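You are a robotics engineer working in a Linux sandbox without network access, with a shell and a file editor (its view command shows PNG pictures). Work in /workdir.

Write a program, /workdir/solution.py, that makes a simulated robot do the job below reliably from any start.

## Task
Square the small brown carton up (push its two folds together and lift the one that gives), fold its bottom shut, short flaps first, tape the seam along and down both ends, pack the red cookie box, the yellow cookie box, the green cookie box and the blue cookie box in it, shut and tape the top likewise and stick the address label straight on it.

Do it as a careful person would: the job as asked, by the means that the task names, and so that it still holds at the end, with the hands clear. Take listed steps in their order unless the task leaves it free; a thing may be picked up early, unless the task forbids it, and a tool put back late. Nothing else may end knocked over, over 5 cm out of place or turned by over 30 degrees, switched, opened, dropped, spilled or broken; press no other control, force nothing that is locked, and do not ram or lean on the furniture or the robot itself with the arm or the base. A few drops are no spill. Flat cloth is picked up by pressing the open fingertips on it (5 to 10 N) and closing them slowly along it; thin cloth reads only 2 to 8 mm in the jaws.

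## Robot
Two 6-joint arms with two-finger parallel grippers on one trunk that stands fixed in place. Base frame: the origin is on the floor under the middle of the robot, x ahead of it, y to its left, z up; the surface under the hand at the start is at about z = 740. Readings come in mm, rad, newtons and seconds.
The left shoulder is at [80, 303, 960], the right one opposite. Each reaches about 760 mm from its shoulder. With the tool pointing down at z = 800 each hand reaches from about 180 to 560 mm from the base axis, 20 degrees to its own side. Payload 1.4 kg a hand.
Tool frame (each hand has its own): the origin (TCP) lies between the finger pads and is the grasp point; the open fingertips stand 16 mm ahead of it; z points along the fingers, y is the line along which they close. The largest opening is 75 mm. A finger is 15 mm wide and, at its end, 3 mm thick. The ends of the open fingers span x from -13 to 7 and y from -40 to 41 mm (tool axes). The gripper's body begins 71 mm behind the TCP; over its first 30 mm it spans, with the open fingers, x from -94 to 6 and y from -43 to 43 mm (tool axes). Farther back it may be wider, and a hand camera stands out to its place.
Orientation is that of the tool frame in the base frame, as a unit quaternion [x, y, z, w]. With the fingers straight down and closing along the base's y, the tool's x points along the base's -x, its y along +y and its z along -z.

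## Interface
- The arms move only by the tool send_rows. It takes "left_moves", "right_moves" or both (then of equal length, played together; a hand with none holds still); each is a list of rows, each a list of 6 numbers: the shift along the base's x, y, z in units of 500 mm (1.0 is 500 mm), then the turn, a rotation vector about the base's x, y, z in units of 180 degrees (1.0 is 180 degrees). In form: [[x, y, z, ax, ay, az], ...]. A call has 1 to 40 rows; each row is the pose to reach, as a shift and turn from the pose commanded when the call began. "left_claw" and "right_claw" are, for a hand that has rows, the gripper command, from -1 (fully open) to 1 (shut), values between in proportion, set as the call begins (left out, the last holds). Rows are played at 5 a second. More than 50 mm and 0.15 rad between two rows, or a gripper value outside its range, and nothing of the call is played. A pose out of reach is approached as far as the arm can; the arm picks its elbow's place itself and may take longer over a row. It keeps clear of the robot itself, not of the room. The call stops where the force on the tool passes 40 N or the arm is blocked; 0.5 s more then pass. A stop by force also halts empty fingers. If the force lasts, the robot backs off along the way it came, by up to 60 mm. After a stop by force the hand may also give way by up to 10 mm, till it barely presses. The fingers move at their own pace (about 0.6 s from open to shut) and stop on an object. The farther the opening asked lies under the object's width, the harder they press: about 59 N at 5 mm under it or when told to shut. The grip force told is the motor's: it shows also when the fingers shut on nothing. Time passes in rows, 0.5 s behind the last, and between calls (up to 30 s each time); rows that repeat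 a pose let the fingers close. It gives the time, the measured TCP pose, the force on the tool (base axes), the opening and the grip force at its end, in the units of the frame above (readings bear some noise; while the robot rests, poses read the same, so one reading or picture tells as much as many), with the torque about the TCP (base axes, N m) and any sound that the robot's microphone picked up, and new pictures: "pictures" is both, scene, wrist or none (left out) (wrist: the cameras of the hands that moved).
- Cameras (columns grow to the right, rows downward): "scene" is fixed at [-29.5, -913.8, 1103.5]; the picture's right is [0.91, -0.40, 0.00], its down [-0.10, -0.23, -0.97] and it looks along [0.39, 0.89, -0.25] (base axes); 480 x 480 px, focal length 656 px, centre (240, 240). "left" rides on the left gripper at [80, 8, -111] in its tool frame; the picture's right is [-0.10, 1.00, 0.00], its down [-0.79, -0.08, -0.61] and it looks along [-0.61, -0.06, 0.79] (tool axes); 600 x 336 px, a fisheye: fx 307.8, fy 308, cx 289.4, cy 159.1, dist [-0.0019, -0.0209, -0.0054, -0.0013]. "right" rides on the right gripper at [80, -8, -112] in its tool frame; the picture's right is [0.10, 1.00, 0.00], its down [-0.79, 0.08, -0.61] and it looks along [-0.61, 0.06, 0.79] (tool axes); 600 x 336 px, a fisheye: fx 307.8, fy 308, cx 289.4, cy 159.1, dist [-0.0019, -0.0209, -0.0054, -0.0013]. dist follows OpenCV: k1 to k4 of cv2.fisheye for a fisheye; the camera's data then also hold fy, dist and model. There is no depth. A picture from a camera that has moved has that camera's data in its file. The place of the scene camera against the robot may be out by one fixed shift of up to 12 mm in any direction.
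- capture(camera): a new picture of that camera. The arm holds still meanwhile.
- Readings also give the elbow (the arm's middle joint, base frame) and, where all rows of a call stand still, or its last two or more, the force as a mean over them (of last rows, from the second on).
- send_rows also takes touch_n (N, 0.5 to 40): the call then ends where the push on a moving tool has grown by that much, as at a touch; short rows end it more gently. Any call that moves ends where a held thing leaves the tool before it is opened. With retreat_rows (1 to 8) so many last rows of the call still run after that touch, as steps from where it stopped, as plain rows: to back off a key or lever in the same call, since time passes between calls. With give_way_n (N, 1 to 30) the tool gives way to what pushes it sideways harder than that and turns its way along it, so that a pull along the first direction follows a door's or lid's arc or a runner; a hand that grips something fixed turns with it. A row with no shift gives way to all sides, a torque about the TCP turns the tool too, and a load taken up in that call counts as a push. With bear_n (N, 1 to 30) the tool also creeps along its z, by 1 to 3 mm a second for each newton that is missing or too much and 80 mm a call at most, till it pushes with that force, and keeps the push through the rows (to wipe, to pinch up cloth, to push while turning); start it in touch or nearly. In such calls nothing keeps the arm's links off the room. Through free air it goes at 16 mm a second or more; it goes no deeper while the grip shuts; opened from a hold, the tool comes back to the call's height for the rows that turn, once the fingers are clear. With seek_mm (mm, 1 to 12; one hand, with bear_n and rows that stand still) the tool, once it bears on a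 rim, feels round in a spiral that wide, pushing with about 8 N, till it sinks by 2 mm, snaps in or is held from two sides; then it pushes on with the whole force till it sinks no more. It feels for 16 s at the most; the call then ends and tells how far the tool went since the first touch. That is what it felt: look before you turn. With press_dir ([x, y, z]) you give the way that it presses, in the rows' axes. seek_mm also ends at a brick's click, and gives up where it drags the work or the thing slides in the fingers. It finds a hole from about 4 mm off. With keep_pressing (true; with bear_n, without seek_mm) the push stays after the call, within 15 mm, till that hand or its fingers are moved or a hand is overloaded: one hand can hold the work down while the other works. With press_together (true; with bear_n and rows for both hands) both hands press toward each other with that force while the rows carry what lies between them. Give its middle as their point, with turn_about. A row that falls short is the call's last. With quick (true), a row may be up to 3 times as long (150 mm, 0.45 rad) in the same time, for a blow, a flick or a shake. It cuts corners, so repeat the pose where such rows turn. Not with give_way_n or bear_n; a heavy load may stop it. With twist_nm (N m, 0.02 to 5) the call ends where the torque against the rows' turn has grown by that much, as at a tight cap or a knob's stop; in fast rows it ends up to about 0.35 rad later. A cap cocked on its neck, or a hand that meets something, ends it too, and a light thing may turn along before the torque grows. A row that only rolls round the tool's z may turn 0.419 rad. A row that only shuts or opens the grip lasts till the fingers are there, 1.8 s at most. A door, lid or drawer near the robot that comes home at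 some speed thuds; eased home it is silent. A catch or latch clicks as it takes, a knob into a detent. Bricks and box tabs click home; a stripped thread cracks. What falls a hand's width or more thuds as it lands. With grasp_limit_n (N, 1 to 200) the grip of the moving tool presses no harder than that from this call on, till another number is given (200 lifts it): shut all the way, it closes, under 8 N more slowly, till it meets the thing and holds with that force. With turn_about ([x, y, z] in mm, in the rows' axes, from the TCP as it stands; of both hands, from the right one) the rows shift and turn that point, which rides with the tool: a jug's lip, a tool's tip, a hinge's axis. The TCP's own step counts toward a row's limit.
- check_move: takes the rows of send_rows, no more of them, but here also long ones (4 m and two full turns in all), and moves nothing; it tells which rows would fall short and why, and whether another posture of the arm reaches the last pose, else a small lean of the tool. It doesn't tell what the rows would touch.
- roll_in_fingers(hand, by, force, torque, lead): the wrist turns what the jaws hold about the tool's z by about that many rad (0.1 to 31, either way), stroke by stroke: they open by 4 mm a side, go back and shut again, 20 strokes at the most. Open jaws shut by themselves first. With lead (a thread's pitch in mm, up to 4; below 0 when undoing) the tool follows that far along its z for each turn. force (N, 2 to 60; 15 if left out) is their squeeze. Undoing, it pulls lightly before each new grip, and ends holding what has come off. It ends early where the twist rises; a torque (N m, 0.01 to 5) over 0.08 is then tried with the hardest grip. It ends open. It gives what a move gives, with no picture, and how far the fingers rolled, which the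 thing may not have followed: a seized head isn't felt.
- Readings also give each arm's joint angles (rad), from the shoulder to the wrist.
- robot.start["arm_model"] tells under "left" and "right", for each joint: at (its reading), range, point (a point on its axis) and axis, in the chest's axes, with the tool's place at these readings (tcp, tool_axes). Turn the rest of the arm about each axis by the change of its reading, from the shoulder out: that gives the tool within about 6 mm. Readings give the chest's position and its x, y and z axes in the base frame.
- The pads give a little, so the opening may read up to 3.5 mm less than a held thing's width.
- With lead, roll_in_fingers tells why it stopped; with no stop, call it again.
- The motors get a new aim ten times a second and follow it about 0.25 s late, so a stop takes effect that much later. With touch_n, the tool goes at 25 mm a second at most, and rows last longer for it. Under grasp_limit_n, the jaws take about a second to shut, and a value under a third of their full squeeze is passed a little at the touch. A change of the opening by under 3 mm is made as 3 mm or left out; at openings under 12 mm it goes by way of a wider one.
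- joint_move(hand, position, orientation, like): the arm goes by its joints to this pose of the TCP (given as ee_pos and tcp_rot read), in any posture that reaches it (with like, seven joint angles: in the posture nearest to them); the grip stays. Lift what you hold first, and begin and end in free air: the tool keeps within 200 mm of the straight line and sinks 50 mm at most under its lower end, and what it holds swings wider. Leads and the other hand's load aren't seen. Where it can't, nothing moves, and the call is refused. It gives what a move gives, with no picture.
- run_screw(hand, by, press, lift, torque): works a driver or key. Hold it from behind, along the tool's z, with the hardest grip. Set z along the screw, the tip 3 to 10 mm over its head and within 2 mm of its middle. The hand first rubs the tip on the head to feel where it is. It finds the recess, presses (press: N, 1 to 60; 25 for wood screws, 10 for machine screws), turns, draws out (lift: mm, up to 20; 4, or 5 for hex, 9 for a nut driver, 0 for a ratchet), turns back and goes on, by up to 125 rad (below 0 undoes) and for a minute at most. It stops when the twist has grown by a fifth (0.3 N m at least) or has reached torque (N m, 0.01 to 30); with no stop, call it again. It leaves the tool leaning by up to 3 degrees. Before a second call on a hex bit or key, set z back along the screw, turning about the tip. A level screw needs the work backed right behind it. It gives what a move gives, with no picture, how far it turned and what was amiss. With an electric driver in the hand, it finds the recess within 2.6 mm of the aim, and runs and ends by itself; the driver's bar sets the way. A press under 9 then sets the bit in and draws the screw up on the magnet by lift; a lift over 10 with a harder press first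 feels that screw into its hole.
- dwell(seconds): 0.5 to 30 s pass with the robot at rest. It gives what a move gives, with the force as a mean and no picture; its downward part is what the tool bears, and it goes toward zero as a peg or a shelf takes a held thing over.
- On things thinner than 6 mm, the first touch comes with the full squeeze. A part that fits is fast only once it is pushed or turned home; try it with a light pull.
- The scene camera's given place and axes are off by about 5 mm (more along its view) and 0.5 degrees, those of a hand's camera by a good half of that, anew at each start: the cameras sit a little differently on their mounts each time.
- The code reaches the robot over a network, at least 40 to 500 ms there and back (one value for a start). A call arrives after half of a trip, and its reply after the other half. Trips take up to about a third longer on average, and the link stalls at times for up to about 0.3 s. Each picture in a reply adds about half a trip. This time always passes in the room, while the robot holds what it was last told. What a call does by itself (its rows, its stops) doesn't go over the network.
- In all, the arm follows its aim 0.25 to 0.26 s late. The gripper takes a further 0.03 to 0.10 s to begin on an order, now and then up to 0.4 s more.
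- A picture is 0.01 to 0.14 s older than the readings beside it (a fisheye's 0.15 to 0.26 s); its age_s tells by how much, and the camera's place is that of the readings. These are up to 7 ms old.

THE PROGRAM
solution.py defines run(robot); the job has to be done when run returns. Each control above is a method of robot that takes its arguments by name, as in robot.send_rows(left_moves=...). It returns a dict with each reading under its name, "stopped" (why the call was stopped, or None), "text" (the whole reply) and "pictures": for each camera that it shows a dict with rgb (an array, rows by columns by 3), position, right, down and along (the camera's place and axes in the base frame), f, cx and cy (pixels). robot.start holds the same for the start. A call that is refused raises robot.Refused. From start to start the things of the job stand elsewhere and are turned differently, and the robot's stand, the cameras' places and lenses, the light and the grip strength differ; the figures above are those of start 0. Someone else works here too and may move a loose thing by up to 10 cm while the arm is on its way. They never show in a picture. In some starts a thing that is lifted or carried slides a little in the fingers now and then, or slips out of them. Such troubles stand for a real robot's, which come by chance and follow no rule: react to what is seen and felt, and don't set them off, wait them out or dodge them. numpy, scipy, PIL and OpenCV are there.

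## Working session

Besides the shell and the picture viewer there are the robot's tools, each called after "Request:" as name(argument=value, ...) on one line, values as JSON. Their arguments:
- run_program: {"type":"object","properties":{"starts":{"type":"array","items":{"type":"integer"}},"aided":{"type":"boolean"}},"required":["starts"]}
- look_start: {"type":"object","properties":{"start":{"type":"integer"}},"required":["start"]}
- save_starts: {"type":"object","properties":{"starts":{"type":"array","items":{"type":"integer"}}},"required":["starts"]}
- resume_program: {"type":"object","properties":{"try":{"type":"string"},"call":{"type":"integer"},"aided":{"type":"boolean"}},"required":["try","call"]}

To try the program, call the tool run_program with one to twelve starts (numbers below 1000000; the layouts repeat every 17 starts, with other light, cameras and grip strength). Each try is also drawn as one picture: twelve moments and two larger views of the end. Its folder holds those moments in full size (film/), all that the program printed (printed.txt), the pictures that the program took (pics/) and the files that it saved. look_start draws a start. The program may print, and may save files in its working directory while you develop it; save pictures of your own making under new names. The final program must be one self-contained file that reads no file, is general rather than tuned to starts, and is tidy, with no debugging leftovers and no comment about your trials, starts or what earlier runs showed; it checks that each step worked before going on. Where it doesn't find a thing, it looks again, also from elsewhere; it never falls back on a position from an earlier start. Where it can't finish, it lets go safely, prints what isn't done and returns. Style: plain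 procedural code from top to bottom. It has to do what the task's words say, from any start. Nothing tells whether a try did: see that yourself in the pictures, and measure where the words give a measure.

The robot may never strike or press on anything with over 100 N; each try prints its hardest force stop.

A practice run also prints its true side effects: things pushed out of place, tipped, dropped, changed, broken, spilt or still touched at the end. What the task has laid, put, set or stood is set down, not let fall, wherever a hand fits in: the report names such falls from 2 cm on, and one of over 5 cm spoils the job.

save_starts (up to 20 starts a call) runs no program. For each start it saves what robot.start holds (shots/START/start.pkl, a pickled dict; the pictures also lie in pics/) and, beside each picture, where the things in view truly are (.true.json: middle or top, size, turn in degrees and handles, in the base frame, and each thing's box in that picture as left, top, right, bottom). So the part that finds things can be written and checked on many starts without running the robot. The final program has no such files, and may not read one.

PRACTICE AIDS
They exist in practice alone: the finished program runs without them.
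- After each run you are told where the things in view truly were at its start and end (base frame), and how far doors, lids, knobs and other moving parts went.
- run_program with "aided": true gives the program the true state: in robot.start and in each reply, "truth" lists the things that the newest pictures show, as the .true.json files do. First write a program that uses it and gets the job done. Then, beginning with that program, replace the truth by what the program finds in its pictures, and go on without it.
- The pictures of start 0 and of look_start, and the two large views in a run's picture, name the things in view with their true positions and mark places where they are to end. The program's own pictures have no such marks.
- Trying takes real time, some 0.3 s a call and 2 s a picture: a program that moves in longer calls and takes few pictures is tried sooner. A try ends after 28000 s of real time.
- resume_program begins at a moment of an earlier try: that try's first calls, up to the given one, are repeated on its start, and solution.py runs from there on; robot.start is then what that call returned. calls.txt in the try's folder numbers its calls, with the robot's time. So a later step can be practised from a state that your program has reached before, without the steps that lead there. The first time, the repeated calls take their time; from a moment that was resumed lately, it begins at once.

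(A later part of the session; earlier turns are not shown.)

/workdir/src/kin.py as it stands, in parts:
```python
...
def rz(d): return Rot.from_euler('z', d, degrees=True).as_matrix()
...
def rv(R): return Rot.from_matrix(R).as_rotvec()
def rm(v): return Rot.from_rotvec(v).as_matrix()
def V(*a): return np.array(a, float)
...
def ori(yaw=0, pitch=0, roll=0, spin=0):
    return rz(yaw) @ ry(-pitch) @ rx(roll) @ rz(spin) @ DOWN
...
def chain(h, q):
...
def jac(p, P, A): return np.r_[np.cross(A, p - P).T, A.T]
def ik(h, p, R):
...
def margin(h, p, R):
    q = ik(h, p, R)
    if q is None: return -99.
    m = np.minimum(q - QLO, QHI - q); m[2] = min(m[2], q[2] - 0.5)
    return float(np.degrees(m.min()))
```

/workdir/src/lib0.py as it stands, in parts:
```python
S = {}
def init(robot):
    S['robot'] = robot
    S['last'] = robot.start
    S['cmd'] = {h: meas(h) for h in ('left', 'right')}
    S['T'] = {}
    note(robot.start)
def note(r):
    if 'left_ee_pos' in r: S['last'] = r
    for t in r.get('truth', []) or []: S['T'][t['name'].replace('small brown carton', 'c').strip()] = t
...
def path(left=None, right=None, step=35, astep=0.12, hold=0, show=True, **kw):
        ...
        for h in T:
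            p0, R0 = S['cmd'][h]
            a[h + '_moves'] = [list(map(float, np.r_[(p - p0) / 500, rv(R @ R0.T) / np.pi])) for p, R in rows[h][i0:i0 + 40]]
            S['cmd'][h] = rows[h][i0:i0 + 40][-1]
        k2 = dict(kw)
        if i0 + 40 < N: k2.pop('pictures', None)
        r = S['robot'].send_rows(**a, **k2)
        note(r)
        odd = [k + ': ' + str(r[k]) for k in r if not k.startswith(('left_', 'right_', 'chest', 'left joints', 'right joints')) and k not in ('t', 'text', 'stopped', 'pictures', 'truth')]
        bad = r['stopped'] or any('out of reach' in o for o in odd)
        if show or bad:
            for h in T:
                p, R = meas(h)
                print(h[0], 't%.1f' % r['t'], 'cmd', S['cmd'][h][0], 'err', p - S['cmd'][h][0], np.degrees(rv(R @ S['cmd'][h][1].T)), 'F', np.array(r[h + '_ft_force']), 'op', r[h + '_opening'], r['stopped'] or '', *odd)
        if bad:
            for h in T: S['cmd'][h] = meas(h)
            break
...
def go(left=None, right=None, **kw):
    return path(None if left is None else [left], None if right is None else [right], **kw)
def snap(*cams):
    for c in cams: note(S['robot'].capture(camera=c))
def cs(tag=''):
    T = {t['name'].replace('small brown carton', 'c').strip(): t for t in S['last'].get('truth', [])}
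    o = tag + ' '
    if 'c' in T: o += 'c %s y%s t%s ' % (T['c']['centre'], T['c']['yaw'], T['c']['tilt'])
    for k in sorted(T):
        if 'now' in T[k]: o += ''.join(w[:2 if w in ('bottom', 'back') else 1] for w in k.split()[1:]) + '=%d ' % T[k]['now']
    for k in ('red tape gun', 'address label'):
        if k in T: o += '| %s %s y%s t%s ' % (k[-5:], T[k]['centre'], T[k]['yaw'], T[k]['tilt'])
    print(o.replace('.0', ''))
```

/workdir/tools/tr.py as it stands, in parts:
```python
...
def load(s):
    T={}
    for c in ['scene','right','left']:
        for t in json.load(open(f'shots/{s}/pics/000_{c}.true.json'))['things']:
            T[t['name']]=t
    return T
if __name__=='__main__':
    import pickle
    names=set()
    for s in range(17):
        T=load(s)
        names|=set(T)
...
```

```bash
cd /workdir; head -24 runs/005_start3/printed.txt | cut -c1-130
```

```text
l t2.4 cmd [317.2 201.5 814.5] err [2.4 2.6 2.9] [ 0.8 -0.8 -0.2] F [0.1 0.4 0.7] op 0.0 
r t2.4 cmd [ 345.3 -201.1  814.5] err [-0.2 -3.1  1.2] [-0.5  0.1 -0.1] F [ 0.7 -0.2 -0.4] op 0.0 
l t4.0 cmd [317.2 201.5 769.5] err [2.2 3.  3.5] [ 0.8 -0.5 -0.1] F [-0.4  0.6  0.6] op 0.0 
r t4.0 cmd [ 345.3 -201.1  769.5] err [ 5.1  3.9 11.8] [ 2.  -0.9  0. ] F [-0.2  0.6  4.1] op 0.0 
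l t5.3 cmd [317.2 201.5 759.5] err [1.2 2.8 2.5] [ 0.9 -0.4 -0. ] F [-0.6  0.5  0.5] op 0.0 
r t5.3 cmd [ 345.3 -201.1  759.5] err [ 5.8  7.5 17.7] [ 3.3 -1.3  0. ] F [-0.4  1.1  7.9] op 0.0 
l t6.6 cmd [317.2 201.5 754.5] err [2.5 2.  3.7] [ 0.4 -0.5 -0. ] F [-0.6 -0.1  1.8] op 0.0 
r t6.6 cmd [ 345.3 -201.1  754.5] err [ 7.  10.1 19.7] [ 4.  -1.4  0.1] F [-1.3  1.7  9.1] op 0.0 
l t7.9 cmd [317.2 201.5 749.5] err [ 3.8 -2.   5.9] [-0.8 -0.6  0.2] F [-0.5  0.3  2.5] op 0.0 
r t7.9 cmd [ 345.3 -201.1  749.5] err [ 7.6 11.7 23.1] [ 4.6 -1.5  0.2] F [ 0.   0.7 10.1] op 0.0 
l t9.2 cmd [317.2 201.5 744.5] err [ 4.9 -3.9  9. ] [-1.5 -0.7  0.4] F [-0.3 -0.1  3.9] op 0.0 
r t9.2 cmd [ 345.3 -201.1  744.5] err [ 9.4 15.2 24.3] [ 5.4 -1.8  0.4] F [-0.9  1.2 10.5] op 0.0 
l t10.6 cmd [317.2 201.5 754.5] err [ 2.8 -3.3 -0.9] [-1.1 -0.1  0.4] F [ 1.1 -0.1  1. ] op 0.0 
r t10.6 cmd [ 345.3 -201.1  754.5] err [ 9.3 14.9 15. ] [ 5.2 -1.8  0.4] F [0.7 2.3 7.1] op 0.0 
l t12.2 cmd [318.  189.5 754.5] err [-1.   0.1 -0.9] [-0.3  0.2 -0.3] F [0.7 0.3 0.3] op 0.0 
r t12.2 cmd [ 344.5 -189.1  754.5] err [4.7 0.9 6.1] [ 1.1 -1.1 -0. ] F [ 0.7 -0.3  1.6] op 0.0 
 c [326, 75, 741] y-86 t0 batf=0 baw=178 fbof=0 lbof=0 ltf=0 lw=2 rbof=0 rw=2 | e gun [360, -292, 769] y10 t0 | label [442, -398, 
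l t13.5 cmd [318.4 183.5 754.5] err [-3.4  1.1 -0.7] [-0.2  0.7 -0.3] F [-0.1 -0.1 -0.4] op 0.0 
r t13.5 cmd [ 344.1 -183.1  754.5] err [ 3.8 -0.7  4.7] [ 0.8 -0.6 -0. ] F [ 0.6 -0.8  0.7] op 0.0 
 c [326, 75, 741] y-86 t0 batf=0 baw=178 fbof=0 lbof=0 ltf=0 lw=2 rbof=0 rw=2 | e gun [360, -292, 769] y10 t0 | label [442, -398, 
l t14.8 cmd [318.8 178.5 754.5] err [-4.4  3.3 -1.2] [ 0.3  0.9 -0.2] F [-0.3  0.9  0.3] op 0.0 
r t14.8 cmd [ 343.7 -178.1  754.5] err [ 3.2 -1.8  3.7] [ 0.3 -0.6 -0.1] F [ 0.5 -0.9  0.2] op 0.0 
 c [326, 74, 742] y-86 t0 batf=0 baw=178 fbof=0 lbof=0 ltf=0 lw=2 rbof=0 rw=2 | e gun [360, -292, 769] y10 t0 | label [442, -398, 
l t16.1 cmd [319.1 173.5 754.5] err [-4.8  7.9 -1.2] [0.9 1.  0.1] F [0.1 3.1 2. ] op 0.0 
```

View /workdir/runs/005_start3/film.png

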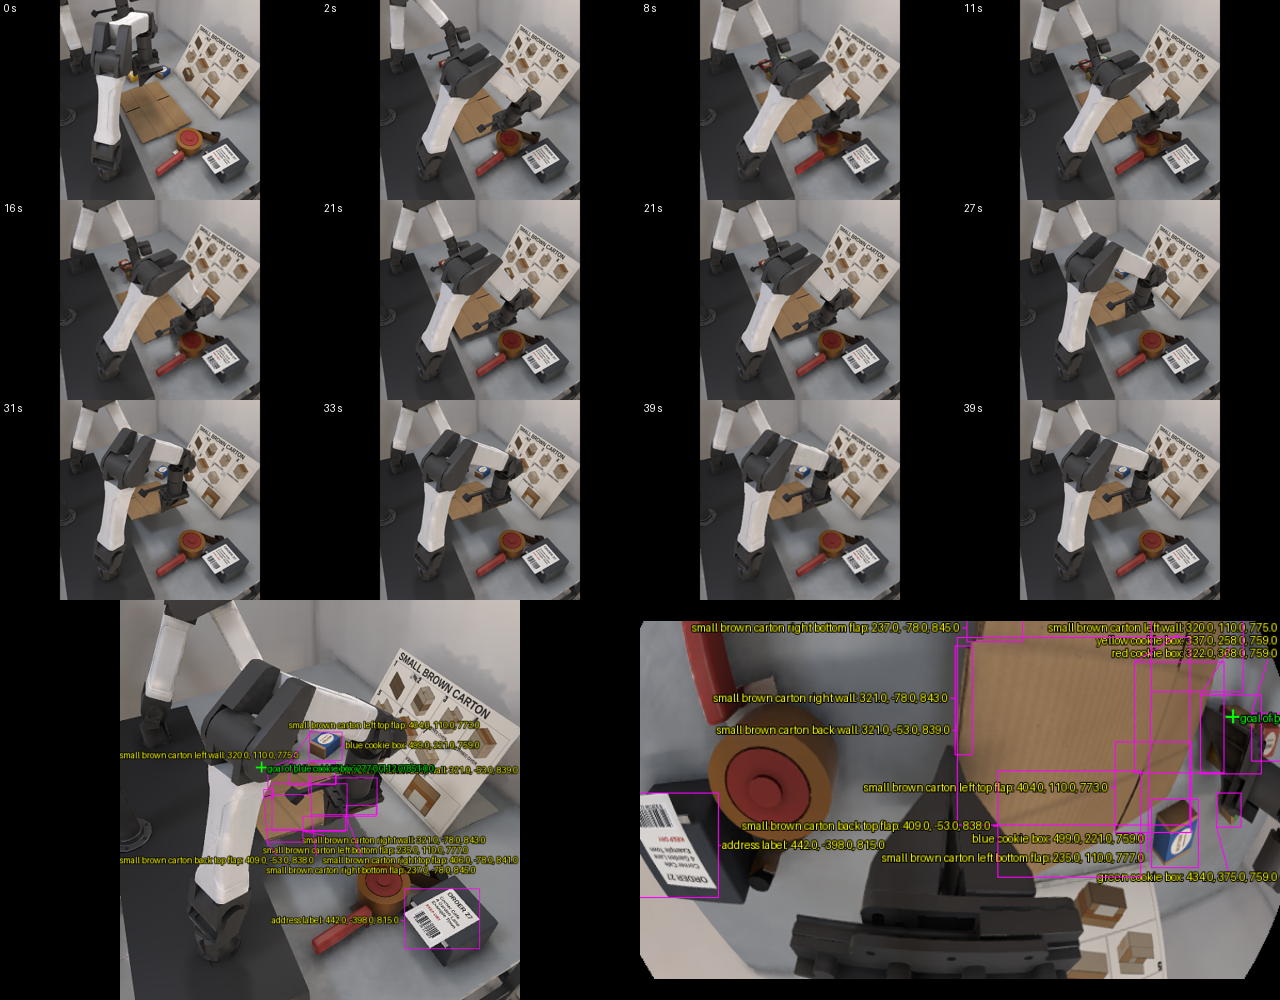

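```bash
cd /workdir; cat >> src/kin.py <<'E'
KP = V(80, 80, 80, 10, 10, 10)
def loaded(h, p, R, F, at=16):
    q = ik(h, p, R)
    p0, R0, P, A = chain(h, q)
    J = jac(p0 + at * R0[:, 2], P, A)
    return chain(h, q + J[:3].T @ np.asarray(F, float) / 1000 / KP)[:2]
E
python3 - <<'E'
s=open('src/lib0.py').read()
s=s.replace("+ '=%d ' % T[k]['now']","+ '=%.1f ' % T[k]['now']")
s=s.replace("        note(r)\n        odd","        note(r)\n        LOG.append(({h: S['cmd'][h] for h in S['cmd']}, {k: v for k, v in r.items() if k not in ('pictures', 'text')}))\n        odd")
s="import pickle\nLOG = []\ndef dump(): pickle.dump(LOG, open('log.pkl', 'wb'))\n"+s
s=s.replace("for k in ('red tape gun', 'address label'):","for k in extra:").replace("def cs(tag=''):","def cs(tag='', extra=()):")
open('src/lib0.py','w').write(s)
E
cat > src/p1.py <<'E'
def run(robot):
    init(robot)
    c=V(*S['T']['c']['centre']); a=S['T']['c']['yaw']
    u=rz(a)@V(1,0,0); Z=V(0,0,1)
    A=c-100*u; B=c+250*u; H=c+100*u
    A[2]=B[2]=H[2]=740
    def tip(p,R): return (p-16*R[:,2],R)
    for tl,tr in ((-12,12),(0,0)):
        RL=ori(a+90,0,tl); RR=ori(a+90,0,tr)
        go(left=tip(A-15*u+Z*40,RL),right=tip(B+15*u+Z*40,RR),left_claw=1,right_claw=1,pictures='both',show=False)
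        go(left=tip(A-15*u+Z*-6,RL),right=tip(B+15*u+Z*-6,RR),hold=1)
        go(left=tip(A-3*u+Z*-6,RL),right=tip(B+3*u+Z*-6,RR),hold=1,show=False)
        for F in (8,16,24,30,35):
            go(left=loaded('left',*tip(A-3*u+Z*-6,RL),F*u),right=loaded('right',*tip(B+3*u+Z*-4,RR),-F*u),hold=1,step=15,astep=0.05,show=F in (16,35)); cs()
        for dz in (6,16,30):
            go(right=loaded('right',*tip(B+3*u+Z*dz,RR),-F*u),hold=1,show=dz==30); cs()
        snap('right','left','scene')
        go(left=tip(A-3*u+Z*-6,RL),right=tip(B+3*u+Z*-4,RR),hold=1,step=15,astep=0.05,show=False)
        go(left=tip(A-15*u+Z*-6,RL),right=tip(B+15*u+Z*-6,RR),hold=1,show=False); cs()
    dump()
E
cat src/kin.py src/lib0.py src/p1.py > solution.py
```

```text
(no output)
```

Request:
run_program(starts=[0], aided=true)

```text
start 0: the program ran to its end; ended at 43 s after 32 calls; force stops 0; side effects: post carton back is still touched; post carton left is still touched; picture: runs/006_start0/film.png
truly, at the start (base frame, mm): small brown carton middle [350.0, 84.0, 741.0], turned -99.0 degrees; red cookie box middle [305.0, 311.0, 759.0], turned -77.0 degrees; small brown carton inside top [306.0, 91.0, 818.0], turned -99.0 degrees; yellow cookie box middle [413.0, 425.0, 759.0], turned -144.0 degrees; green cookie box middle [437.0, 292.0, 759.0], turned -54.0 degrees; blue cookie box middle [534.0, 454.0, 759.0], turned 179.0 degrees; address label middle [371.0, -434.0, 815.0], turned -90.0 degrees; small brown carton back bottom flap middle [239.0, -50.0, 750.0], turned to 0.0 degrees (shut 90.0, open 0.0); small brown carton back wall middle [326.0, -64.0, 750.0], turned to 178.0 degrees (shut 90.0, open 0.0); small brown carton right wall middle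 [322.0, -89.0, 744.0], turned to 2.0 degrees (shut 90.0, open 0.0); small brown carton front bottom flap middle [263.0, 98.0, 741.0], turned to 0.0 degrees (shut 90.0, open 0.0); small brown carton left bottom flap middle [271.0, 122.0, 748.0], turned to 0.0 degrees (shut 90.0, open 0.0); small brown carton left wall middle [354.0, 108.0, 748.0], turned to 2.0 degrees (shut 90.0, open 0.0); small brown carton back top flap middle [413.0, -78.0, 750.0], turned to 0.0 degrees (shut 90.0, open 0.0); small brown carton right top flap middle [405.0, -103.0, 744.0], turned to -0.0 degrees (shut 90.0, open 0.0); small brown carton front top flap middle [437.0, 70.0, 741.0], turned to 0.0 degrees (shut 90.0, open 0.0)
truly, at the end (base frame, mm): red cookie box middle [306.0, 314.0, 759.0], turned -78.0 degrees; small brown carton inside top [323.0, 89.0, 818.0], turned -95.0 degrees; yellow cookie box middle [413.0, 425.0, 759.0], turned -144.0 degrees; green cookie box middle [436.0, 323.0, 759.0], turned -49.0 degrees; address label middle [371.0, -434.0, 815.0], turned -90.0 degrees; small brown carton left wall middle [370.0, 110.0, 747.0], turned to 2.0 degrees (shut 90.0, open 0.0); small brown carton right wall middle [351.0, -90.0, 744.0], turned to 2.0 degrees (shut 90.0, open 0.0); small brown carton back wall middle [354.0, -65.0, 750.0], turned to 178.0 degrees (shut 90.0, open 0.0); small brown carton right bottom flap middle [267.0, -82.0, 744.0], turned to -0.0 degrees (shut 90.0, open 0.0); small brown carton left bottom flap middle [286.0, 117.0, 747.0], turned to 0.0 degrees (shut 90.0, open 0.0); small brown carton back bottom flap middle [266.0, -56.0, 750.0], turned to 0.1 degrees (shut 90.0, open 0.0); small brown carton left top flap middle [454.0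, 102.0, 747.0], turned to 0.0 degrees (shut 90.0, open 0.0); small brown carton front bottom flap middle [280.0, 93.0, 742.0], turned to 0.0 degrees (shut 90.0, open 0.0); small brown carton front top flap middle [455.0, 76.0, 742.0], turned to 0.1 degrees (shut 90.0, open 0.0); small brown carton right top flap middle [436.0, -98.0, 744.0], turned to 0.1 degrees (shut 90.0, open 0.0); small brown carton back top flap middle [441.0, -73.0, 750.0], turned to 0.0 degrees (shut 90.0, open 0.0)
truly, parts that move: small brown carton back bottom flap turns from 90 (shut) to 0 (open) degrees: 0 at the start, 0 to 0.1 on the way, 0.1 at the end; small brown carton back wall turns from 90 (shut) to 0 (open) degrees: 178 at the start, 177.8 to 178 on the way, 178 at the end; small brown carton right wall turns from 90 (shut) to 0 (open) degrees: 2 at the start, 2 to 2.2 on the way, 2 at the end; small brown carton front bottom flap turns from 90 (shut) to 0 (open) degrees: 0 at the start, 0 to 0 on the way, 0 at the end; small brown carton left bottom flap turns from 90 (shut) to 0 (open) degrees: 0 at the start, 0 to 0 on the way, 0 at the end; small brown carton left wall turns from 90 (shut) to 0 (open) degrees: 2 at the start, 2 to 2.2 on the way, 2 at the end; small brown carton back top flap turns from 90 (shut) to 0 (open) degrees: 0 at the start, 0 to 0 on the way, 0 at the end; small brown carton right top flap turns from 90 (shut) to 0 (open) degrees: -0 at the start, -0 to 0.1 on the way, 0.1 at the end
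.  -142.8  -90.8] [-40.7  14.5  -6.2] F [-1.  -0.5  0.3] op 0.0 stopped in row 16 (left hand): the arm was blocked (hand on something outside); the commanded pose is now the measured one stops so far: 2 stopped in row 16 (left hand): the arm was blocked (hand on something outside); the commanded pose is now the measured one
 c [346, 90, 741] y-99 t0 babof=0 baw=178 fbof=0 lbof=0 ltf=0 lw=2 rbof=-0 rtf=-0 rw=2 
 c [376, 171, 757] y-90 t9 babof=0 baw=177.9 fbof=0 lbof=0 ltf=-0 lw=2.1 rbof=-0 rtf=-0 rw=2.1 
 c [377, 173, 760] y-88 t10 babof=0 baw=177.9 fbof=0 lbof=0 ltf=-0 lw=2.1 rbof=-0 rtf=-0 rw=2.1 
r t18.7 cmd [359.  -32.  878.8] err [ 7.1  1.4 -9.3] [ 1.7  1.3 -2.6] F [-1.1 -6.4  3.8] op 0.0  stops so far: 2
 c [372, 146, 796] y-89 t33 babof=0 batf=0 baw=177.9 lbof=0 ltf=-0 lw=2.1 rbof=-0 rtf=-0 rw=2.1 
 c [368, 87, 747] y-97 t3 babof=0 baw=177.8 fbof=0 lbof=0 ltf=-0 lw=2.2 rbof=-0 rtf=-0 rw=2.2 
l t26.0 cmd [368.  197.6 750. ] err [  8.2 -13.3  13.3] [-5.4 -1.2  1.3] F [-0.9  0.1  6. ] op 0.0  stops so far: 2
r t26.0 cmd [ 308.5 -177.7  750. ] err [12.2 14.2 13.4] [ 5.3 -1.9 -1.2] F [-1.2 -2.   9.2] op 0.0  stops so far: 2
 c [364, 74, 741] y-95 t0 babof=0.1 batf=0 baw=178 lbof=0 ltf=0 lw=2 rbof=-0 rtf=0.1 rw=2 
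l t30.1 cmd [362.  110.9 762.4] err [  4.8 -10.1   4.5] [-4.2 -0.4  1.5] F [0.6 0.5 0.8] op 0.0  stops so far: 2
r t30.1 cmd [354.9 -82.8 778.3] err [ 5.5  8.7 -0.2] [ 3.8 -1.  -0.8] F [-1.3 -0.8  0.7] op 0.0  stops so far: 2
 c [363, 71, 741] y-95 t0 batf=0 baw=178 fbof=0 ftf=0.1 lbof=0 ltf=0 lw=2 rtf=0.1 rw=2 
 c [363, 71, 741] y-95 t0 batf=0 baw=178 fbof=0 ftf=0.1 lbof=0 ltf=0 lw=2 rtf=0.1 rw=2 
 c [363, 71, 741] y-95 t0 babof=0.1 batf=0 baw=178 fbof=0 ftf=0.1 lbof=0 ltf=0 lw=2 rw=2 
l t34.4 cmd [344.3  31.4 798.2] err [ 3.2 -8.5  2. ] [-3.8  0.7  1.8] F [-1.1  1.8  0.5] op 0.0  stops so far: 2
r t34.4 cmd [382.5   5.5 845.4] err [ 7.4  9.1 -0.7] [ 3.9 -0.3 -0.7] F [-0.7 -0.7 -0.7] op 0.0  stops so far: 2
 c [363, 71, 741] y-95 t0 babof=0.1 batf=0 baw=178 fbof=0 ftf=0.1 lbof=0 ltf=0 lw=2 rw=2 
 c [363, 71, 741] y-95 t0 babof=0.1 batf=0 baw=178 fbof=0 ftf=0.1 lbof=0 ltf=0 lw=2 rw=2 
 c [363, 71, 741] y-95 t0 babof=0.1 batf=0 baw=178 fbof=0 ftf=0.1 lbof=0 ltf=0 lw=2 rw=2 
r t37.2 cmd [376.7   2.3 876.7] err [ 8.2 10.1 -7.5] [ 4.4 -0.3 -0.8] F [ 1.4 -1.  -0.8] op 0.0  stops so far: 2
 c [363, 71, 741] y-95 t0 babof=0.1 batf=0 baw=178 fbof=0 ftf=0.1 lbof=0 ltf=0 lw=2 rw=2 
 babof=0.1 baw=178 fbof=0 ftf=0.1 lbof=0 ltf=0 lw=2 rbof=-0 rtf=0.1 rw=2
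```

```bash
cd /workdir; head -12 runs/006_start0/printed.txt | cut -c1-200; python3 - <<'E'
import sys,pickle; sys.path.insert(0,'src')
from kin import *
np.set_printoptions(precision=2)
L=pickle.load(open('runs/006_start0/log.pkl','rb'))
for cmd,r in L[:8]:
    for h in ('left','right'):
        q=np.delete(r[h+'_joint angles'],2); qc=ik(h,*cmd[h])
        p,R,P,A=chain(h,q); tau=jac(p,P,A).T@np.r_[np.array(r[h+'_ft_force'])/1000,r[h+'_torque']]
        print(h[0],'dq',np.degrees(q-qc),'tau',tau,'K*dq',KP*(q-qc))
E
```

```text
l t3.4 cmd [368.5 200.9 749.7] err [3.2 1.9 5.7] [ 0.3 -0.7 -0. ] F [-0.5 -0.5  3.1] op 0.0 
r t3.4 cmd [ 308.  -181.   749.7] err [2.1 0.7 3.6] [-0.5 -0.3 -0.1] F [-1.  -0.8  2.5] op 0.0 
 c [350, 87, 741] y-99 t0 batf=0 baw=178 ftf=0 lbof=0 ltf=0 lw=2 rbof=-0 rtf=-0 rw=2 
l t7.5 cmd [354.7 122.3 769. ] err [ 14.1  65.  -13.2] [15.2 -3.8  0.3] F [ 1.2 16.   2. ] op 0.0 
r t7.5 cmd [ 345.7 -100.2  784. ] err [-34.7 -65.8 -28.5] [-16.6   6.7  -1.7] F [ -3.4 -15.1   1.3] op 0.0 
 c [350, 87, 741] y-99 t0 batf=0 baw=178 ftf=0 lbof=0 ltf=0 lw=2 rbof=-0 rtf=-0 rw=2 
 c [350, 87, 741] y-99 t0 batf=0 baw=178 ftf=0 lbof=0 ltf=0 lw=2 rbof=-0 rtf=-0 rw=2 
l t11.0 cmd [338.6  71.4 796.8] err [ 30.9 120.2 -41.2] [31.4 -9.6  0.2] F [0.1 0.7 1.4] op 0.0 stopped in row 4 (left hand): the arm was blocked (hand on something outside); the commanded pose is now
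r t11.0 cmd [362.1 -46.5 828.1] err [ -59.1 -128.7  -74.1] [-35.6  12.1  -5.1] F [-0.2 -2.   2.7] op 0.0 stopped in row 4 (left hand): the arm was blocked (hand on something outside); the commanded po
 c [350, 87, 741] y-99 t0 baw=178 fbof=0 ftf=0 lbof=0 ltf=0 lw=2 rbof=-0 rtf=-0 rw=2 
l t14.6 cmd [331.8  55.4 808.8] err [ 26.8 142.8 -53. ] [37.4 -9.8 -0.9] F [-0.3  2.6  4.2] op 0.0 stopped in row 16 (left hand): the arm was blocked (hand on something outside); the commanded pose is
r t14.6 cmd [364.1 -29.8 846.3] err [ -68.  -142.8  -90.8] [-40.7  14.5  -6.2] F [-1.  -0.5  0.3] op 0.0 stopped in row 16 (left hand): the arm was blocked (hand on something outside); the commanded p
l dq [-0.25 -0.9  -0.28  0.39  0.48 -0.42] tau [ 0.1   0.15  0.52  0.39 -0.02 -0.02] K*dq [-0.36 -1.26 -0.39  0.07  0.08 -0.07]
r dq [ 0.34 -0.43 -0.82  0.87  0.51  0.26] tau [ 0.   -0.05  0.2   0.2   0.02  0.02] K*dq [ 0.48 -0.6  -1.14  0.15  0.09  0.05]
l dq [-0.2  -0.99 -0.24  0.67  0.37 -0.25] tau [ 0.23 -0.87 -0.29  0.21 -0.19  0.02] K*dq [-0.28 -1.39 -0.33  0.12  0.06 -0.04]
r dq [ 0.29 -0.62 -0.62  0.98  0.51  0.26] tau [-0.09 -0.41  0.18  0.31  0.01 -0.02] K*dq [ 0.4  -0.86 -0.87  0.17  0.09  0.05]
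l dq [-1.45 -1.14 -0.18  1.04  1.55 -1.02] tau [-1.18 -2.14 -0.99  0.27  0.43 -0.19] K*dq [-2.02 -1.59 -0.26  0.18  0.27 -0.18]
r dq [-1.11 -1.04  0.12  1.74  1.13 -1.04] tau [-0.8  -0.44  0.94  0.95  0.35 -0.18] K*dq [-1.54 -1.45  0.17  0.3   0.2  -0.18]
l dq [-1.96 -0.81 -0.11  1.67  7.89 -2.42] tau [-2.82 -0.58 -0.21  0.18  1.38 -0.36] K*dq [-2.74 -1.13 -0.16  0.29  1.38 -0.42]
r dq [-1.54 -0.08  1.22  5.1   6.45 -2.21] tau [-2.23  0.79  2.21  1.32  1.39 -0.45] K*dq [-2.15 -0.11  1.7   0.89  1.13 -0.39]
l dq [-3.74 -0.72 -0.05  2.53 15.61 -4.28] tau [-5.03 -0.06  0.78  0.71  2.67 -0.71] K*dq [-5.23 -1.   -0.06  0.44  2.72 -0.75]
r dq [-2.72  0.49  2.38 10.22 12.93 -4.07] tau [-3.3   1.32  3.28  1.91  2.16 -0.68] K*dq [-3.8   0.68  3.32  1.78  2.26 -0.71]
l dq [-5.46 -0.62  0.14  3.27 23.33 -6.14] tau [-7.39 -0.54  0.45  0.67  3.94 -1.05] K*dq [-7.63 -0.86  0.19  0.57  4.07 -1.07]
r dq [-3.91  1.17  3.42 15.35 19.63 -6.04] tau [-5.04  2.39  5.38  3.04  3.44 -1.08] K*dq [-5.46  1.63  4.78  2.68  3.43 -1.05]
l dq [-6.32 -0.66  0.1   4.43 32.39 -8.42] tau [-0.22 -0.41 -0.17  0.07  0.12 -0.03] K*dq [-8.83 -0.92  0.14  0.77  5.65 -1.47]
r dq [-4.59  1.48  4.29 21.71 28.05 -8.61] tau [-0.48 -0.48  0.04  0.29  0.24 -0.05] K*dq [-6.41  2.07  5.99  3.79  4.9  -1.5 ]
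l dq [ -7.47  -0.49   0.5    7.37  38.56 -10.68] tau [-0.76 -1.08 -0.21  0.4   0.37 -0.07] K*dq [-10.43  -0.68   0.7    1.29   6.73  -1.86]
r dq [ -5.     1.95   4.9   26.51  31.52 -10.07] tau [-0.01  0.15  0.45  0.27  0.01 -0.01] K*dq [-6.99  2.73  6.84  4.63  5.5  -1.76]
```

View /workdir/runs/006_start0/film.png

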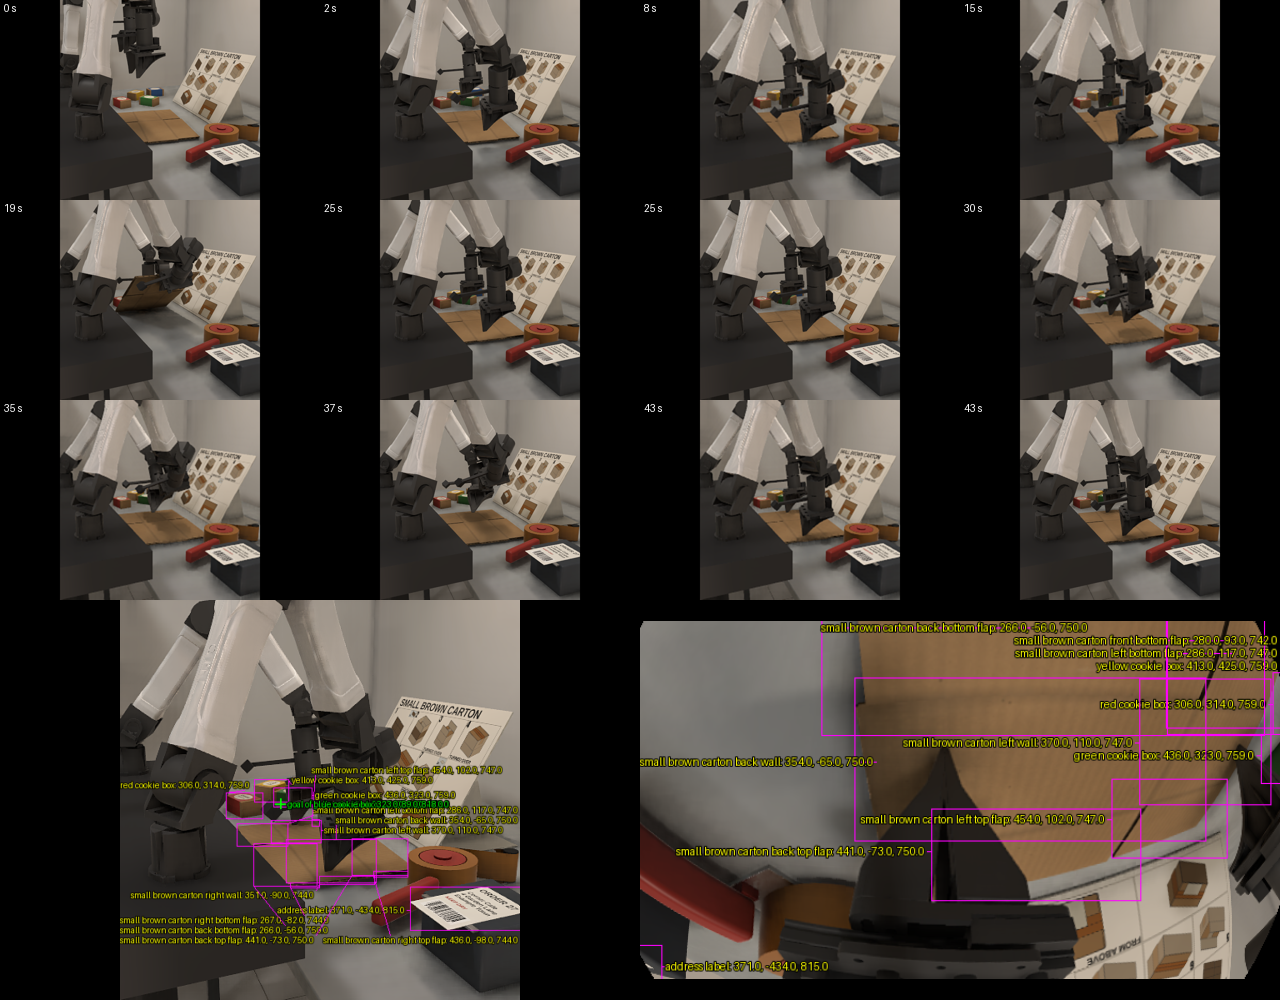

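```bash
cd /workdir; python3 - <<'E'
s=open('src/lib0.py').read()
s=s.replace("not in ('t', 'text', 'stopped', 'pictures', 'truth')]","not in ('t', 'text', 'stopped', 'pictures', 'truth', 'stops so far') and not k.startswith('stopped')]")
s=s.replace("        if 'now' in T[k]:","        if 'now' in T[k] and abs(T[k]['now']) > 0.5 and k not in ('c back wall', 'c left wall') or k == 'c left wall' and 'c right wall' not in T:")
open('src/lib0.py','w').write(s)
E
cat > src/p1.py <<'E'
def run(robot):
    init(robot)
    u=None; Z=V(0,0,1)
    def tip(p,R): return (p-16*R[:,2],R)
    for tl,tr in ((-35,0),(-35,35),(0,30)):
        snap('left')
        c=V(*S['T']['c']['centre']); a=S['T']['c']['yaw']
        u=rz(a)@V(1,0,0)
        A=c-100*u; B=c+250*u; H=c+100*u
        A[2]=B[2]=H[2]=740
        RL=ori(a+90,0,tl); RR=ori(a+90,0,tr)
        print(tl,tr)
        go(left=tip(A-15*u+Z*40,RL),right=tip(B+15*u+Z*40,RR),left_claw=1,right_claw=1,pictures='both',show=False)
        go(left=tip(A-15*u+Z*-6,RL),right=tip(B+15*u+Z*-6,RR),hold=1,show=False)
        for F in (5,10):
            go(left=loaded('left',*tip(A-3*u+Z*-6,RL),F*u),right=loaded('right',*tip(B+3*u+Z*-4,RR),-F*u),hold=1,step=15,astep=0.05,show=False); cs()
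        for F,dz in ((10,8),(10,20),(16,20),(22,20),(22,30)):
            go(left=loaded('left',*tip(A-3*u+Z*-6,RL),F*u),right=loaded('right',*tip(B+3*u+Z*dz,RR),-F*u),hold=3,show=dz==30); cs()
            if S['T']['c back wall']['now']<170: return
        snap('right','left','scene')
        go(left=tip(A-3*u+Z*-6,RL),right=tip(B+3*u+Z*-4,RR),hold=1,step=15,astep=0.05,show=False)
        go(left=tip(A-15*u+Z*-6,RL),right=tip(B+15*u+Z*-6,RR),hold=1,show=False); cs()
        go(left=tip(A-15*u+Z*80,RL),right=tip(B+15*u+Z*80,RR),show=False)
    dump()
E
cat src/kin.py src/lib0.py src/p1.py > solution.py
```

```text
(no output)
```

Request:
run_program(starts=[0], aided=true)

```text
start 0: the program ran to its end; ended at 14 s after 10 calls; force stops 0; side effects: post carton is still touched; post carton left is still touched; post carton back is still touched; picture: runs/007_start0/film.png
truly, at the start (base frame, mm): small brown carton middle [350.0, 84.0, 741.0], turned -99.0 degrees; red cookie box middle [305.0, 311.0, 759.0], turned -77.0 degrees; small brown carton inside top [306.0, 91.0, 818.0], turned -99.0 degrees; yellow cookie box middle [413.0, 425.0, 759.0], turned -144.0 degrees; green cookie box middle [437.0, 292.0, 759.0], turned -54.0 degrees; blue cookie box middle [534.0, 454.0, 759.0], turned 179.0 degrees; address label middle [371.0, -434.0, 815.0], turned -90.0 degrees; small brown carton back bottom flap middle [239.0, -50.0, 750.0], turned to 0.0 degrees (shut 90.0, open 0.0); small brown carton back wall middle [326.0, -64.0, 750.0], turned to 178.0 degrees (shut 90.0, open 0.0); small brown carton right wall middle [322.0, -89.0, 744.0], turned to 2.0 degrees (shut 90.0, open 0.0); small brown carton front bottom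 flap middle [263.0, 98.0, 741.0], turned to 0.0 degrees (shut 90.0, open 0.0); small brown carton left bottom flap middle [271.0, 122.0, 748.0], turned to 0.0 degrees (shut 90.0, open 0.0); small brown carton left wall middle [354.0, 108.0, 748.0], turned to 2.0 degrees (shut 90.0, open 0.0); small brown carton back top flap middle [413.0, -78.0, 750.0], turned to 0.0 degrees (shut 90.0, open 0.0); small brown carton right top flap middle [405.0, -103.0, 744.0], turned to -0.0 degrees (shut 90.0, open 0.0); small brown carton front top flap middle [437.0, 70.0, 741.0], turned to 0.0 degrees (shut 90.0, open 0.0)
truly, at the end (base frame, mm): small brown carton middle [351.0, 87.0, 741.0], turned -99.0 degrees; red cookie box middle [305.0, 311.0, 759.0], turned -77.0 degrees; small brown carton inside top [307.0, 94.0, 818.0], turned -99.0 degrees; yellow cookie box middle [413.0, 425.0, 759.0], turned -144.0 degrees; green cookie box middle [437.0, 292.0, 759.0], turned -54.0 degrees; blue cookie box middle [534.0, 454.0, 759.0], turned 179.0 degrees; address label middle [371.0, -434.0, 815.0], turned -90.0 degrees; small brown carton right wall middle [322.0, -84.0, 758.0], turned to 13.0 degrees (shut 90.0, open 0.0); small brown carton left wall middle [355.0, 114.0, 762.0], turned to 13.0 degrees (shut 90.0, open 0.0); small brown carton back wall middle [327.0, -57.0, 779.0], turned to 167.0 degrees (shut 90.0, open 0.0); small brown carton right top flap middle [406.0, -98.0, 758.0], turned to -0.0 degrees (shut 90.0, open 0.0); small brown carton right bottom flap middle [239.0, -70.0, 758.0], turned to -0.0 degrees (shut 90.0, open 0.0); small brown carton left top flap middle [438.0, 100.0, 762.0], turned to -0.0 degrees (shut 90.0, open 0.0); small brown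 carton left bottom flap middle [272.0, 128.0, 762.0], turned to -0.0 degrees (shut 90.0, open 0.0); small brown carton back top flap middle [413.0, -71.0, 779.0], turned to -0.0 degrees (shut 90.0, open 0.0); small brown carton back bottom flap middle [240.0, -43.0, 779.0], turned to -0.0 degrees (shut 90.0, open 0.0)
truly, parts that move: small brown carton back bottom flap turns from 90 (shut) to 0 (open) degrees: 0 at the start, 0 to 0 on the way, -0 at the end; small brown carton back wall turns from 90 (shut) to 0 (open) degrees: 178 at the start, 167 to 178 on the way, 167 at the end; small brown carton right wall turns from 90 (shut) to 0 (open) degrees: 2 at the start, 2 to 13 on the way, 13 at the end; small brown carton front bottom flap turns from 90 (shut) to 0 (open) degrees: 0 at the start, 0 to 0 on the way, 0 at the end; small brown carton left bottom flap turns from 90 (shut) to 0 (open) degrees: 0 at the start, 0 to 0 on the way, -0 at the end; small brown carton left wall turns from 90 (shut) to 0 (open) degrees: 2 at the start, 2 to 13 on the way, 13 at the end; small brown carton back top flap turns from 90 (shut) to 0 (open) degrees: 0 at the start, 0 to 0 on the way, -0 at the end; small brown carton right top flap turns from 90 (shut) to 0 (open) degrees: -0 at the start, -0 to -0 on the way, -0 at the end
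-35 0
 c [351, 88, 741] y-99 t0 rw=2 
 c [351, 88, 741] y-99 t0 rw=2 
 c [351, 87, 743] y-99 t1 rw=2 
 c [350, 88, 746] y-100 t3 rw=2 
 c [350, 87, 741] y-100 t0 rw=8.2 
 c [350, 87, 741] y-100 t0 rw=8.5 
l t13.5 cmd [339.6 127.3 787.1] err [ 27.5  63.2 -30.8] [15.6 -8.1  0.3] F [ 4.  21.4  3.6] op 0.0 
r t13.5 cmd [363.2 -55.1 828.7] err [ -53.  -104.9  -44.1] [-25.4  10.8  -1.7] F [ -4.9 -21.3   3. ] op 0.0 
 c [351, 87, 741] y-99 t0 rw=13
```

```bash
cd /workdir; cat > src/lib0.py <<'E'
import pickle, copy, base64
LOG = {}
S = {}
BOT = []
def init(robot):
    BOT.append(robot)
    if RESUME:
        S.update(pickle.loads(base64.b64decode(RESUME)))
        note(robot.start)
    else:
        S['last'] = robot.start
        S['cmd'] = {h: meas(h) for h in ('left', 'right')}
        S['T'] = {}; S['n'] = 0
        note(robot.start)
def keep():
    LOG[S['n']] = pickle.dumps({k: v for k, v in S.items() if k != 'pics'})
def run(robot):
    init(robot)
    try: main()
    finally:
        keep(); pickle.dump(LOG, open('state.pkl', 'wb')); print('calls', S['n'])
def call(name, **kw):
    keep()
    r = getattr(BOT[0], name)(**kw)
    S['n'] += 1
    note(r)
    return r
def note(r):
    if 'left_ee_pos' in r: S['last'] = {k: v for k, v in r.items() if k != 'pictures'}
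    S.setdefault('pics', {}).update(r.get('pictures') or {})
    if r.get('truth') is not None: S['now'] = {t['name'].replace('small brown carton', 'c').strip(): t for t in r['truth']}; S['T'].update(S['now'])
def meas(h):
    r = S['last']
    return np.array(r[h + '_ee_pos'], float), Rot.from_quat(r[h + '_tcp_rot']).as_matrix()
def force(h): return np.array(S['last'][h + '_ft_force'])
def path(left=None, right=None, step=35, astep=0.12, hold=0, show=False, **kw):
    T = {h: t for h, t in (('left', left), ('right', right)) if t is not None}
    rows = {h: [] for h in T}
    cur = {h: S['cmd'][h] for h in T}
    for k in range(len(next(iter(T.values())))):
        n = 1
        for h in T:
            p, R = T[h][k]; p0, R0 = cur[h]
            n = max(n, int(np.ceil(np.linalg.norm(np.array(p) - p0) / step)), int(np.ceil(np.linalg.norm(rv(R @ R0.T)) / astep)))
        for h in T:
            p, R = T[h][k]; p0, R0 = cur[h]; p = np.array(p, float); w = rv(R @ R0.T)
            rows[h] += [(p0 + (p - p0) * (i + 1) / n, rm(w * (i + 1) / n) @ R0) for i in range(n)]
            cur[h] = (p, R)
    for h in T:
        rows[h] += [rows[h][-1]] * hold
        m = [margin(h, *x) for x in rows[h]]
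        if min(m) < 1: print('!! margin', h, min(m), ik(h, *rows[h][int(np.argmin(m))]))
    N = len(next(iter(rows.values())))
    for i0 in range(0, N, 40):
        a = {}
        for h in T:
            p0, R0 = S['cmd'][h]
            a[h + '_moves'] = [list(map(float, np.r_[(p - p0) / 500, rv(R @ R0.T) / np.pi])) for p, R in rows[h][i0:i0 + 40]]
        k2 = dict(kw)
        if i0 + 40 < N: k2.pop('pictures', None)
        r = call('send_rows', **a, **k2)
        for h in T: S['cmd'][h] = rows[h][i0:i0 + 40][-1]
        odd = [k + ': ' + str(r[k]) for k in r if not k.startswith(('left_', 'right_', 'chest', 'left joints', 'right joints', 'stop')) and k not in ('t', 'text', 'pictures', 'truth')]
        bad = r['stopped'] or any('out of reach' in o for o in odd)
        if show or bad or odd:
            for h in T:
                p, R = meas(h)
                print('#%d' % S['n'], h[0], 'at', p, 'err', p - S['cmd'][h][0], np.degrees(rv(R @ S['cmd'][h][1].T)), 'F', force(h), 'op', r[h + '_opening'])
            if bad or odd: print('   ', r['stopped'] or '', *odd)
        if bad:
            for h in T: S['cmd'][h] = meas(h)
            break
    return r
def go(left=None, right=None, **kw):
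    return path(None if left is None else [left], None if right is None else [right], **kw)
def snap(*cams):
    for c in cams: call('capture', camera=c)
def cs(tag='', extra=()):
    T = S['now']
    o = '#%d %s ' % (S['n'], tag)
    if 'c' in T: o += 'c %s y%s t%s ' % (T['c']['centre'], T['c']['yaw'], T['c']['tilt'])
    w = [T[k]['now'] if k != 'c back wall' else 180 - T[k]['now'] for k in ('c left wall', 'c right wall', 'c back wall') if k in T]
    if w: o += 'th=%.1f ' % w[0]
    for k in sorted(T):
        if 'flap' in k and abs(T[k]['now']) > 0.9: o += k.split()[1][0].upper() + k.split()[2][0] + '=%.0f ' % T[k]['now']
    for k in extra:
        if k in T: o += '| %s %s y%s t%s ' % (k[-5:], T[k]['centre'], T[k].get('yaw'), T[k].get('tilt'))
    print(o.replace('.0', ''))
Z = V(0, 0, 1)
def tip(p, R): return (np.asarray(p, float) - 16 * R[:, 2], R)
E
cat > tools/b.py <<'E'
import sys,pickle,base64,glob
res='None'
if len(sys.argv)>2:
    d=glob.glob(f'/workdir/runs/{int(sys.argv[2]):03d}_*')[0]
    L=pickle.load(open(d+'/state.pkl','rb'))
    n=int(sys.argv[3]) if len(sys.argv)>3 else max(L)
    res=repr(base64.b64encode(L[n]).decode()); print(d,n)
open('/workdir/solution.py','w').write(f'RESUME = {res}\n'+''.join(open('/workdir/src/'+f).read() for f in ['kin.py','lib0.py',sys.argv[1]]))
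E
cat > src/p1.py <<'E'
def main():
    c=V(*S['T']['c']['centre']); a=S['T']['c']['yaw']
    u=rz(a)@V(1,0,0)
    A=c-100*u; B=c+250*u; H=c+100*u
    A[2]=B[2]=H[2]=740
    RL=ori(a+90,0,-35); RR=ori(a+90,0,0)
    go(left=tip(A-15*u+Z*40,RL),right=tip(B+15*u+Z*40,RR),left_claw=1,right_claw=1,pictures='both')
    go(left=tip(A-15*u+Z*-6,RL),right=tip(B+15*u+Z*-6,RR),hold=1)
    for F,dz in ((10,-4),(18,10),(18,25)):
        go(left=loaded('left',*tip(A-3*u+Z*-6,RL),F*u),right=loaded('right',*tip(B+3*u+Z*dz,RR),-F*u),hold=3); cs()
    for th,F,ro in ((20,10,5),(30,6,10),(45,4,20),(60,3,30),(75,2,35),(90,1,35)):
        t=np.radians(th); RR=ori(a+90,0,ro)
        go(left=loaded('left',*tip(A-3*u+Z*-6,RL),F*u),right=loaded('right',*tip(H+(u*np.cos(t)+Z*np.sin(t))*150+3*u-6*Z,RR),-F*u),hold=2,show=th in (45,90),pictures='both' if th in (45,90) else 'none'); cs()
    go(right=tip(H+u*60+Z*142,RR),step=10,hold=2,pictures='scene'); cs()
    call('dwell',seconds=5); cs()
E
python3 tools/b.py p1.py
```

```text
(no output)
```

Request:
run_program(starts=[0], aided=true)

```text
start 0: the program ran to its end; ended at 24 s after 13 calls; force stops 0; side effects: post carton right is still touched; post carton left is still touched; picture: runs/008_start0/film.png
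truly, at the start (base frame, mm): small brown carton middle [350.0, 84.0, 741.0], turned -99.0 degrees; red cookie box middle [305.0, 311.0, 759.0], turned -77.0 degrees; small brown carton inside top [306.0, 91.0, 818.0], turned -99.0 degrees; yellow cookie box middle [413.0, 425.0, 759.0], turned -144.0 degrees; green cookie box middle [437.0, 292.0, 759.0], turned -54.0 degrees; blue cookie box middle [534.0, 454.0, 759.0], turned 179.0 degrees; address label middle [371.0, -434.0, 815.0], turned -90.0 degrees; small brown carton back bottom flap middle [239.0, -50.0, 750.0], turned to 0.0 degrees (shut 90.0, open 0.0); small brown carton back wall middle [326.0, -64.0, 750.0], turned to 178.0 degrees (shut 90.0, open 0.0); small brown carton right wall middle [322.0, -89.0, 744.0], turned to 2.0 degrees (shut 90.0, open 0.0); small brown carton front bottom flap middle [263.0, 98.0, 741.0], turned to 0.0 degrees (shut 90.0, open 0.0); small brown carton left bottom flap middle [271.0, 122.0, 748.0], turned to 0.0 degrees (shut 90.0, open 0.0); small brown carton left wall middle [354.0, 108.0, 748.0], turned to 2.0 degrees (shut 90.0, open 0.0); small brown carton back top flap middle [413.0, -78.0, 750.0], turned to 0.0 degrees (shut 90.0, open 0.0); small brown carton right top flap middle [405.0, -103.0, 744.0], turned to -0.0 degrees (shut 90.0, open 0.0); small brown carton front top flap middle [437.0, 70.0, 741.0], turned to 0.0 degrees (shut 90.0, open 0.0)
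truly, at the end (base frame, mm): small brown carton middle [357.0, 93.0, 777.0], turned -98.0 degrees; red cookie box middle [305.0, 311.0, 759.0], turned -77.0 degrees; small brown carton inside top [316.0, 126.0, 848.0], turned -98.0 degrees; yellow cookie box middle [413.0, 425.0, 759.0], turned -144.0 degrees; green cookie box middle [437.0, 292.0, 759.0], turned -54.0 degrees; blue cookie box middle [534.0, 454.0, 759.0], turned 179.0 degrees; address label middle [371.0, -434.0, 815.0], turned -90.0 degrees; small brown carton right wall middle [337.0, -42.0, 874.0], turned to 35.5 degrees (shut 90.0, open 0.0); small brown carton left wall middle [365.0, 146.0, 807.0], turned to 35.5 degrees (shut 90.0, open 0.0); small brown carton right bottom flap middle [253.0, -30.0, 873.0], turned to -0.0 degrees (shut 90.0, open 0.0); small brown carton back wall middle [344.0, 11.0, 904.0], turned to 144.5 degrees (shut 90.0, open 0.0); small brown carton right top flap middle [420.0, -54.0, 875.0], turned to -0.0 degrees (shut 90.0, open 0.0); small brown carton left bottom flap middle [281.0, 158.0, 806.0], turned to 0.0 degrees (shut 90.0, open 0.0); small brown carton left top flap middle [448.0, 134.0, 808.0], turned to 0.0 degrees (shut 90.0, open 0.0); small brown carton back bottom flap middle [257.0, 23.0, 903.0], turned to 0.0 degrees (shut 90.0, open 0.0); small brown carton back top flap middle [431.0, -2.0, 905.0], turned to 0.0 degrees (shut 90.0, open 0.0)
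truly, parts that move: small brown carton back bottom flap turns from 90 (shut) to 0 (open) degrees: 0 at the start, 0 to 0 on the way, 0 at the end; small brown carton back wall turns from 90 (shut) to 0 (open) degrees: 178 at the start, 120.2 to 178 on the way, 144.5 at the end; small brown carton right wall turns from 90 (shut) to 0 (open) degrees: 2 at the start, 2 to 59.8 on the way, 35.5 at the end; small brown carton front bottom flap turns from 90 (shut) to 0 (open) degrees: 0 at the start, 0 to 0.2 on the way, 0.2 at the end; small brown carton left bottom flap turns from 90 (shut) to 0 (open) degrees: 0 at the start, 0 to 0 on the way, 0 at the end; small brown carton left wall turns from 90 (shut) to 0 (open) degrees: 2 at the start, 2 to 59.8 on the way, 35.5 at the end; small brown carton back top flap turns from 90 (shut) to 0 (open) degrees: 0 at the start, 0 to 0 on the way, 0 at the end; small brown carton right top flap turns from 90 (shut) to 0 (open) degrees: -0 at the start, -0 to -0 on the way, -0 at the end
#3  c [353, 88, 741] y-100 t0 th=2 
#4  c [353, 88, 741] y-100 t0 th=4.4 
#5  c [353, 88, 741] y-100 t0 th=10.3 
#6  c [353, 88, 741] y-100 t0 th=18.8 
#7  c [352, 88, 741] y-100 t0 th=27.9 
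#8 l at [372.2 195.1 754. ] err [ 9.7 13.8  0.8] [ 2.  -2.   0.7] F [1.4 6.6 4.3] op 0.0
#8 r at [ 314.  -129.3  852.2] err [-10.3 -17.7 -10.7] [-5.1  2.5 -0.5] F [ 0.5 -3.8  1.3] op 0.0
#8  c [353, 88, 742] y-101 t0 th=43.9 
#9  c [353, 88, 743] y-101 t0 th=59.8 
#10  c [354, 90, 767] y-100 t14 th=52.8 
#11 l at [372.5 195.6 753.7] err [6.2 4.2 5.1] [-0.3 -0.7  1. ] F [1.3 2.6 4.3] op 0.0
#11 r at [331.1 -29.3 899.2] err [-2.8 -6.1 -0.5] [-0.4  0.7 -0. ] F [-2.1 -2.8  0.3] op 0.0
#11  c [356, 97, 789] y-100 t27 th=44.7 
#12  c [357, 93, 777] y-98 t20 th=35.5 
#13  c [357, 93, 777] y-98 t20 th=35.5 
calls 13
```

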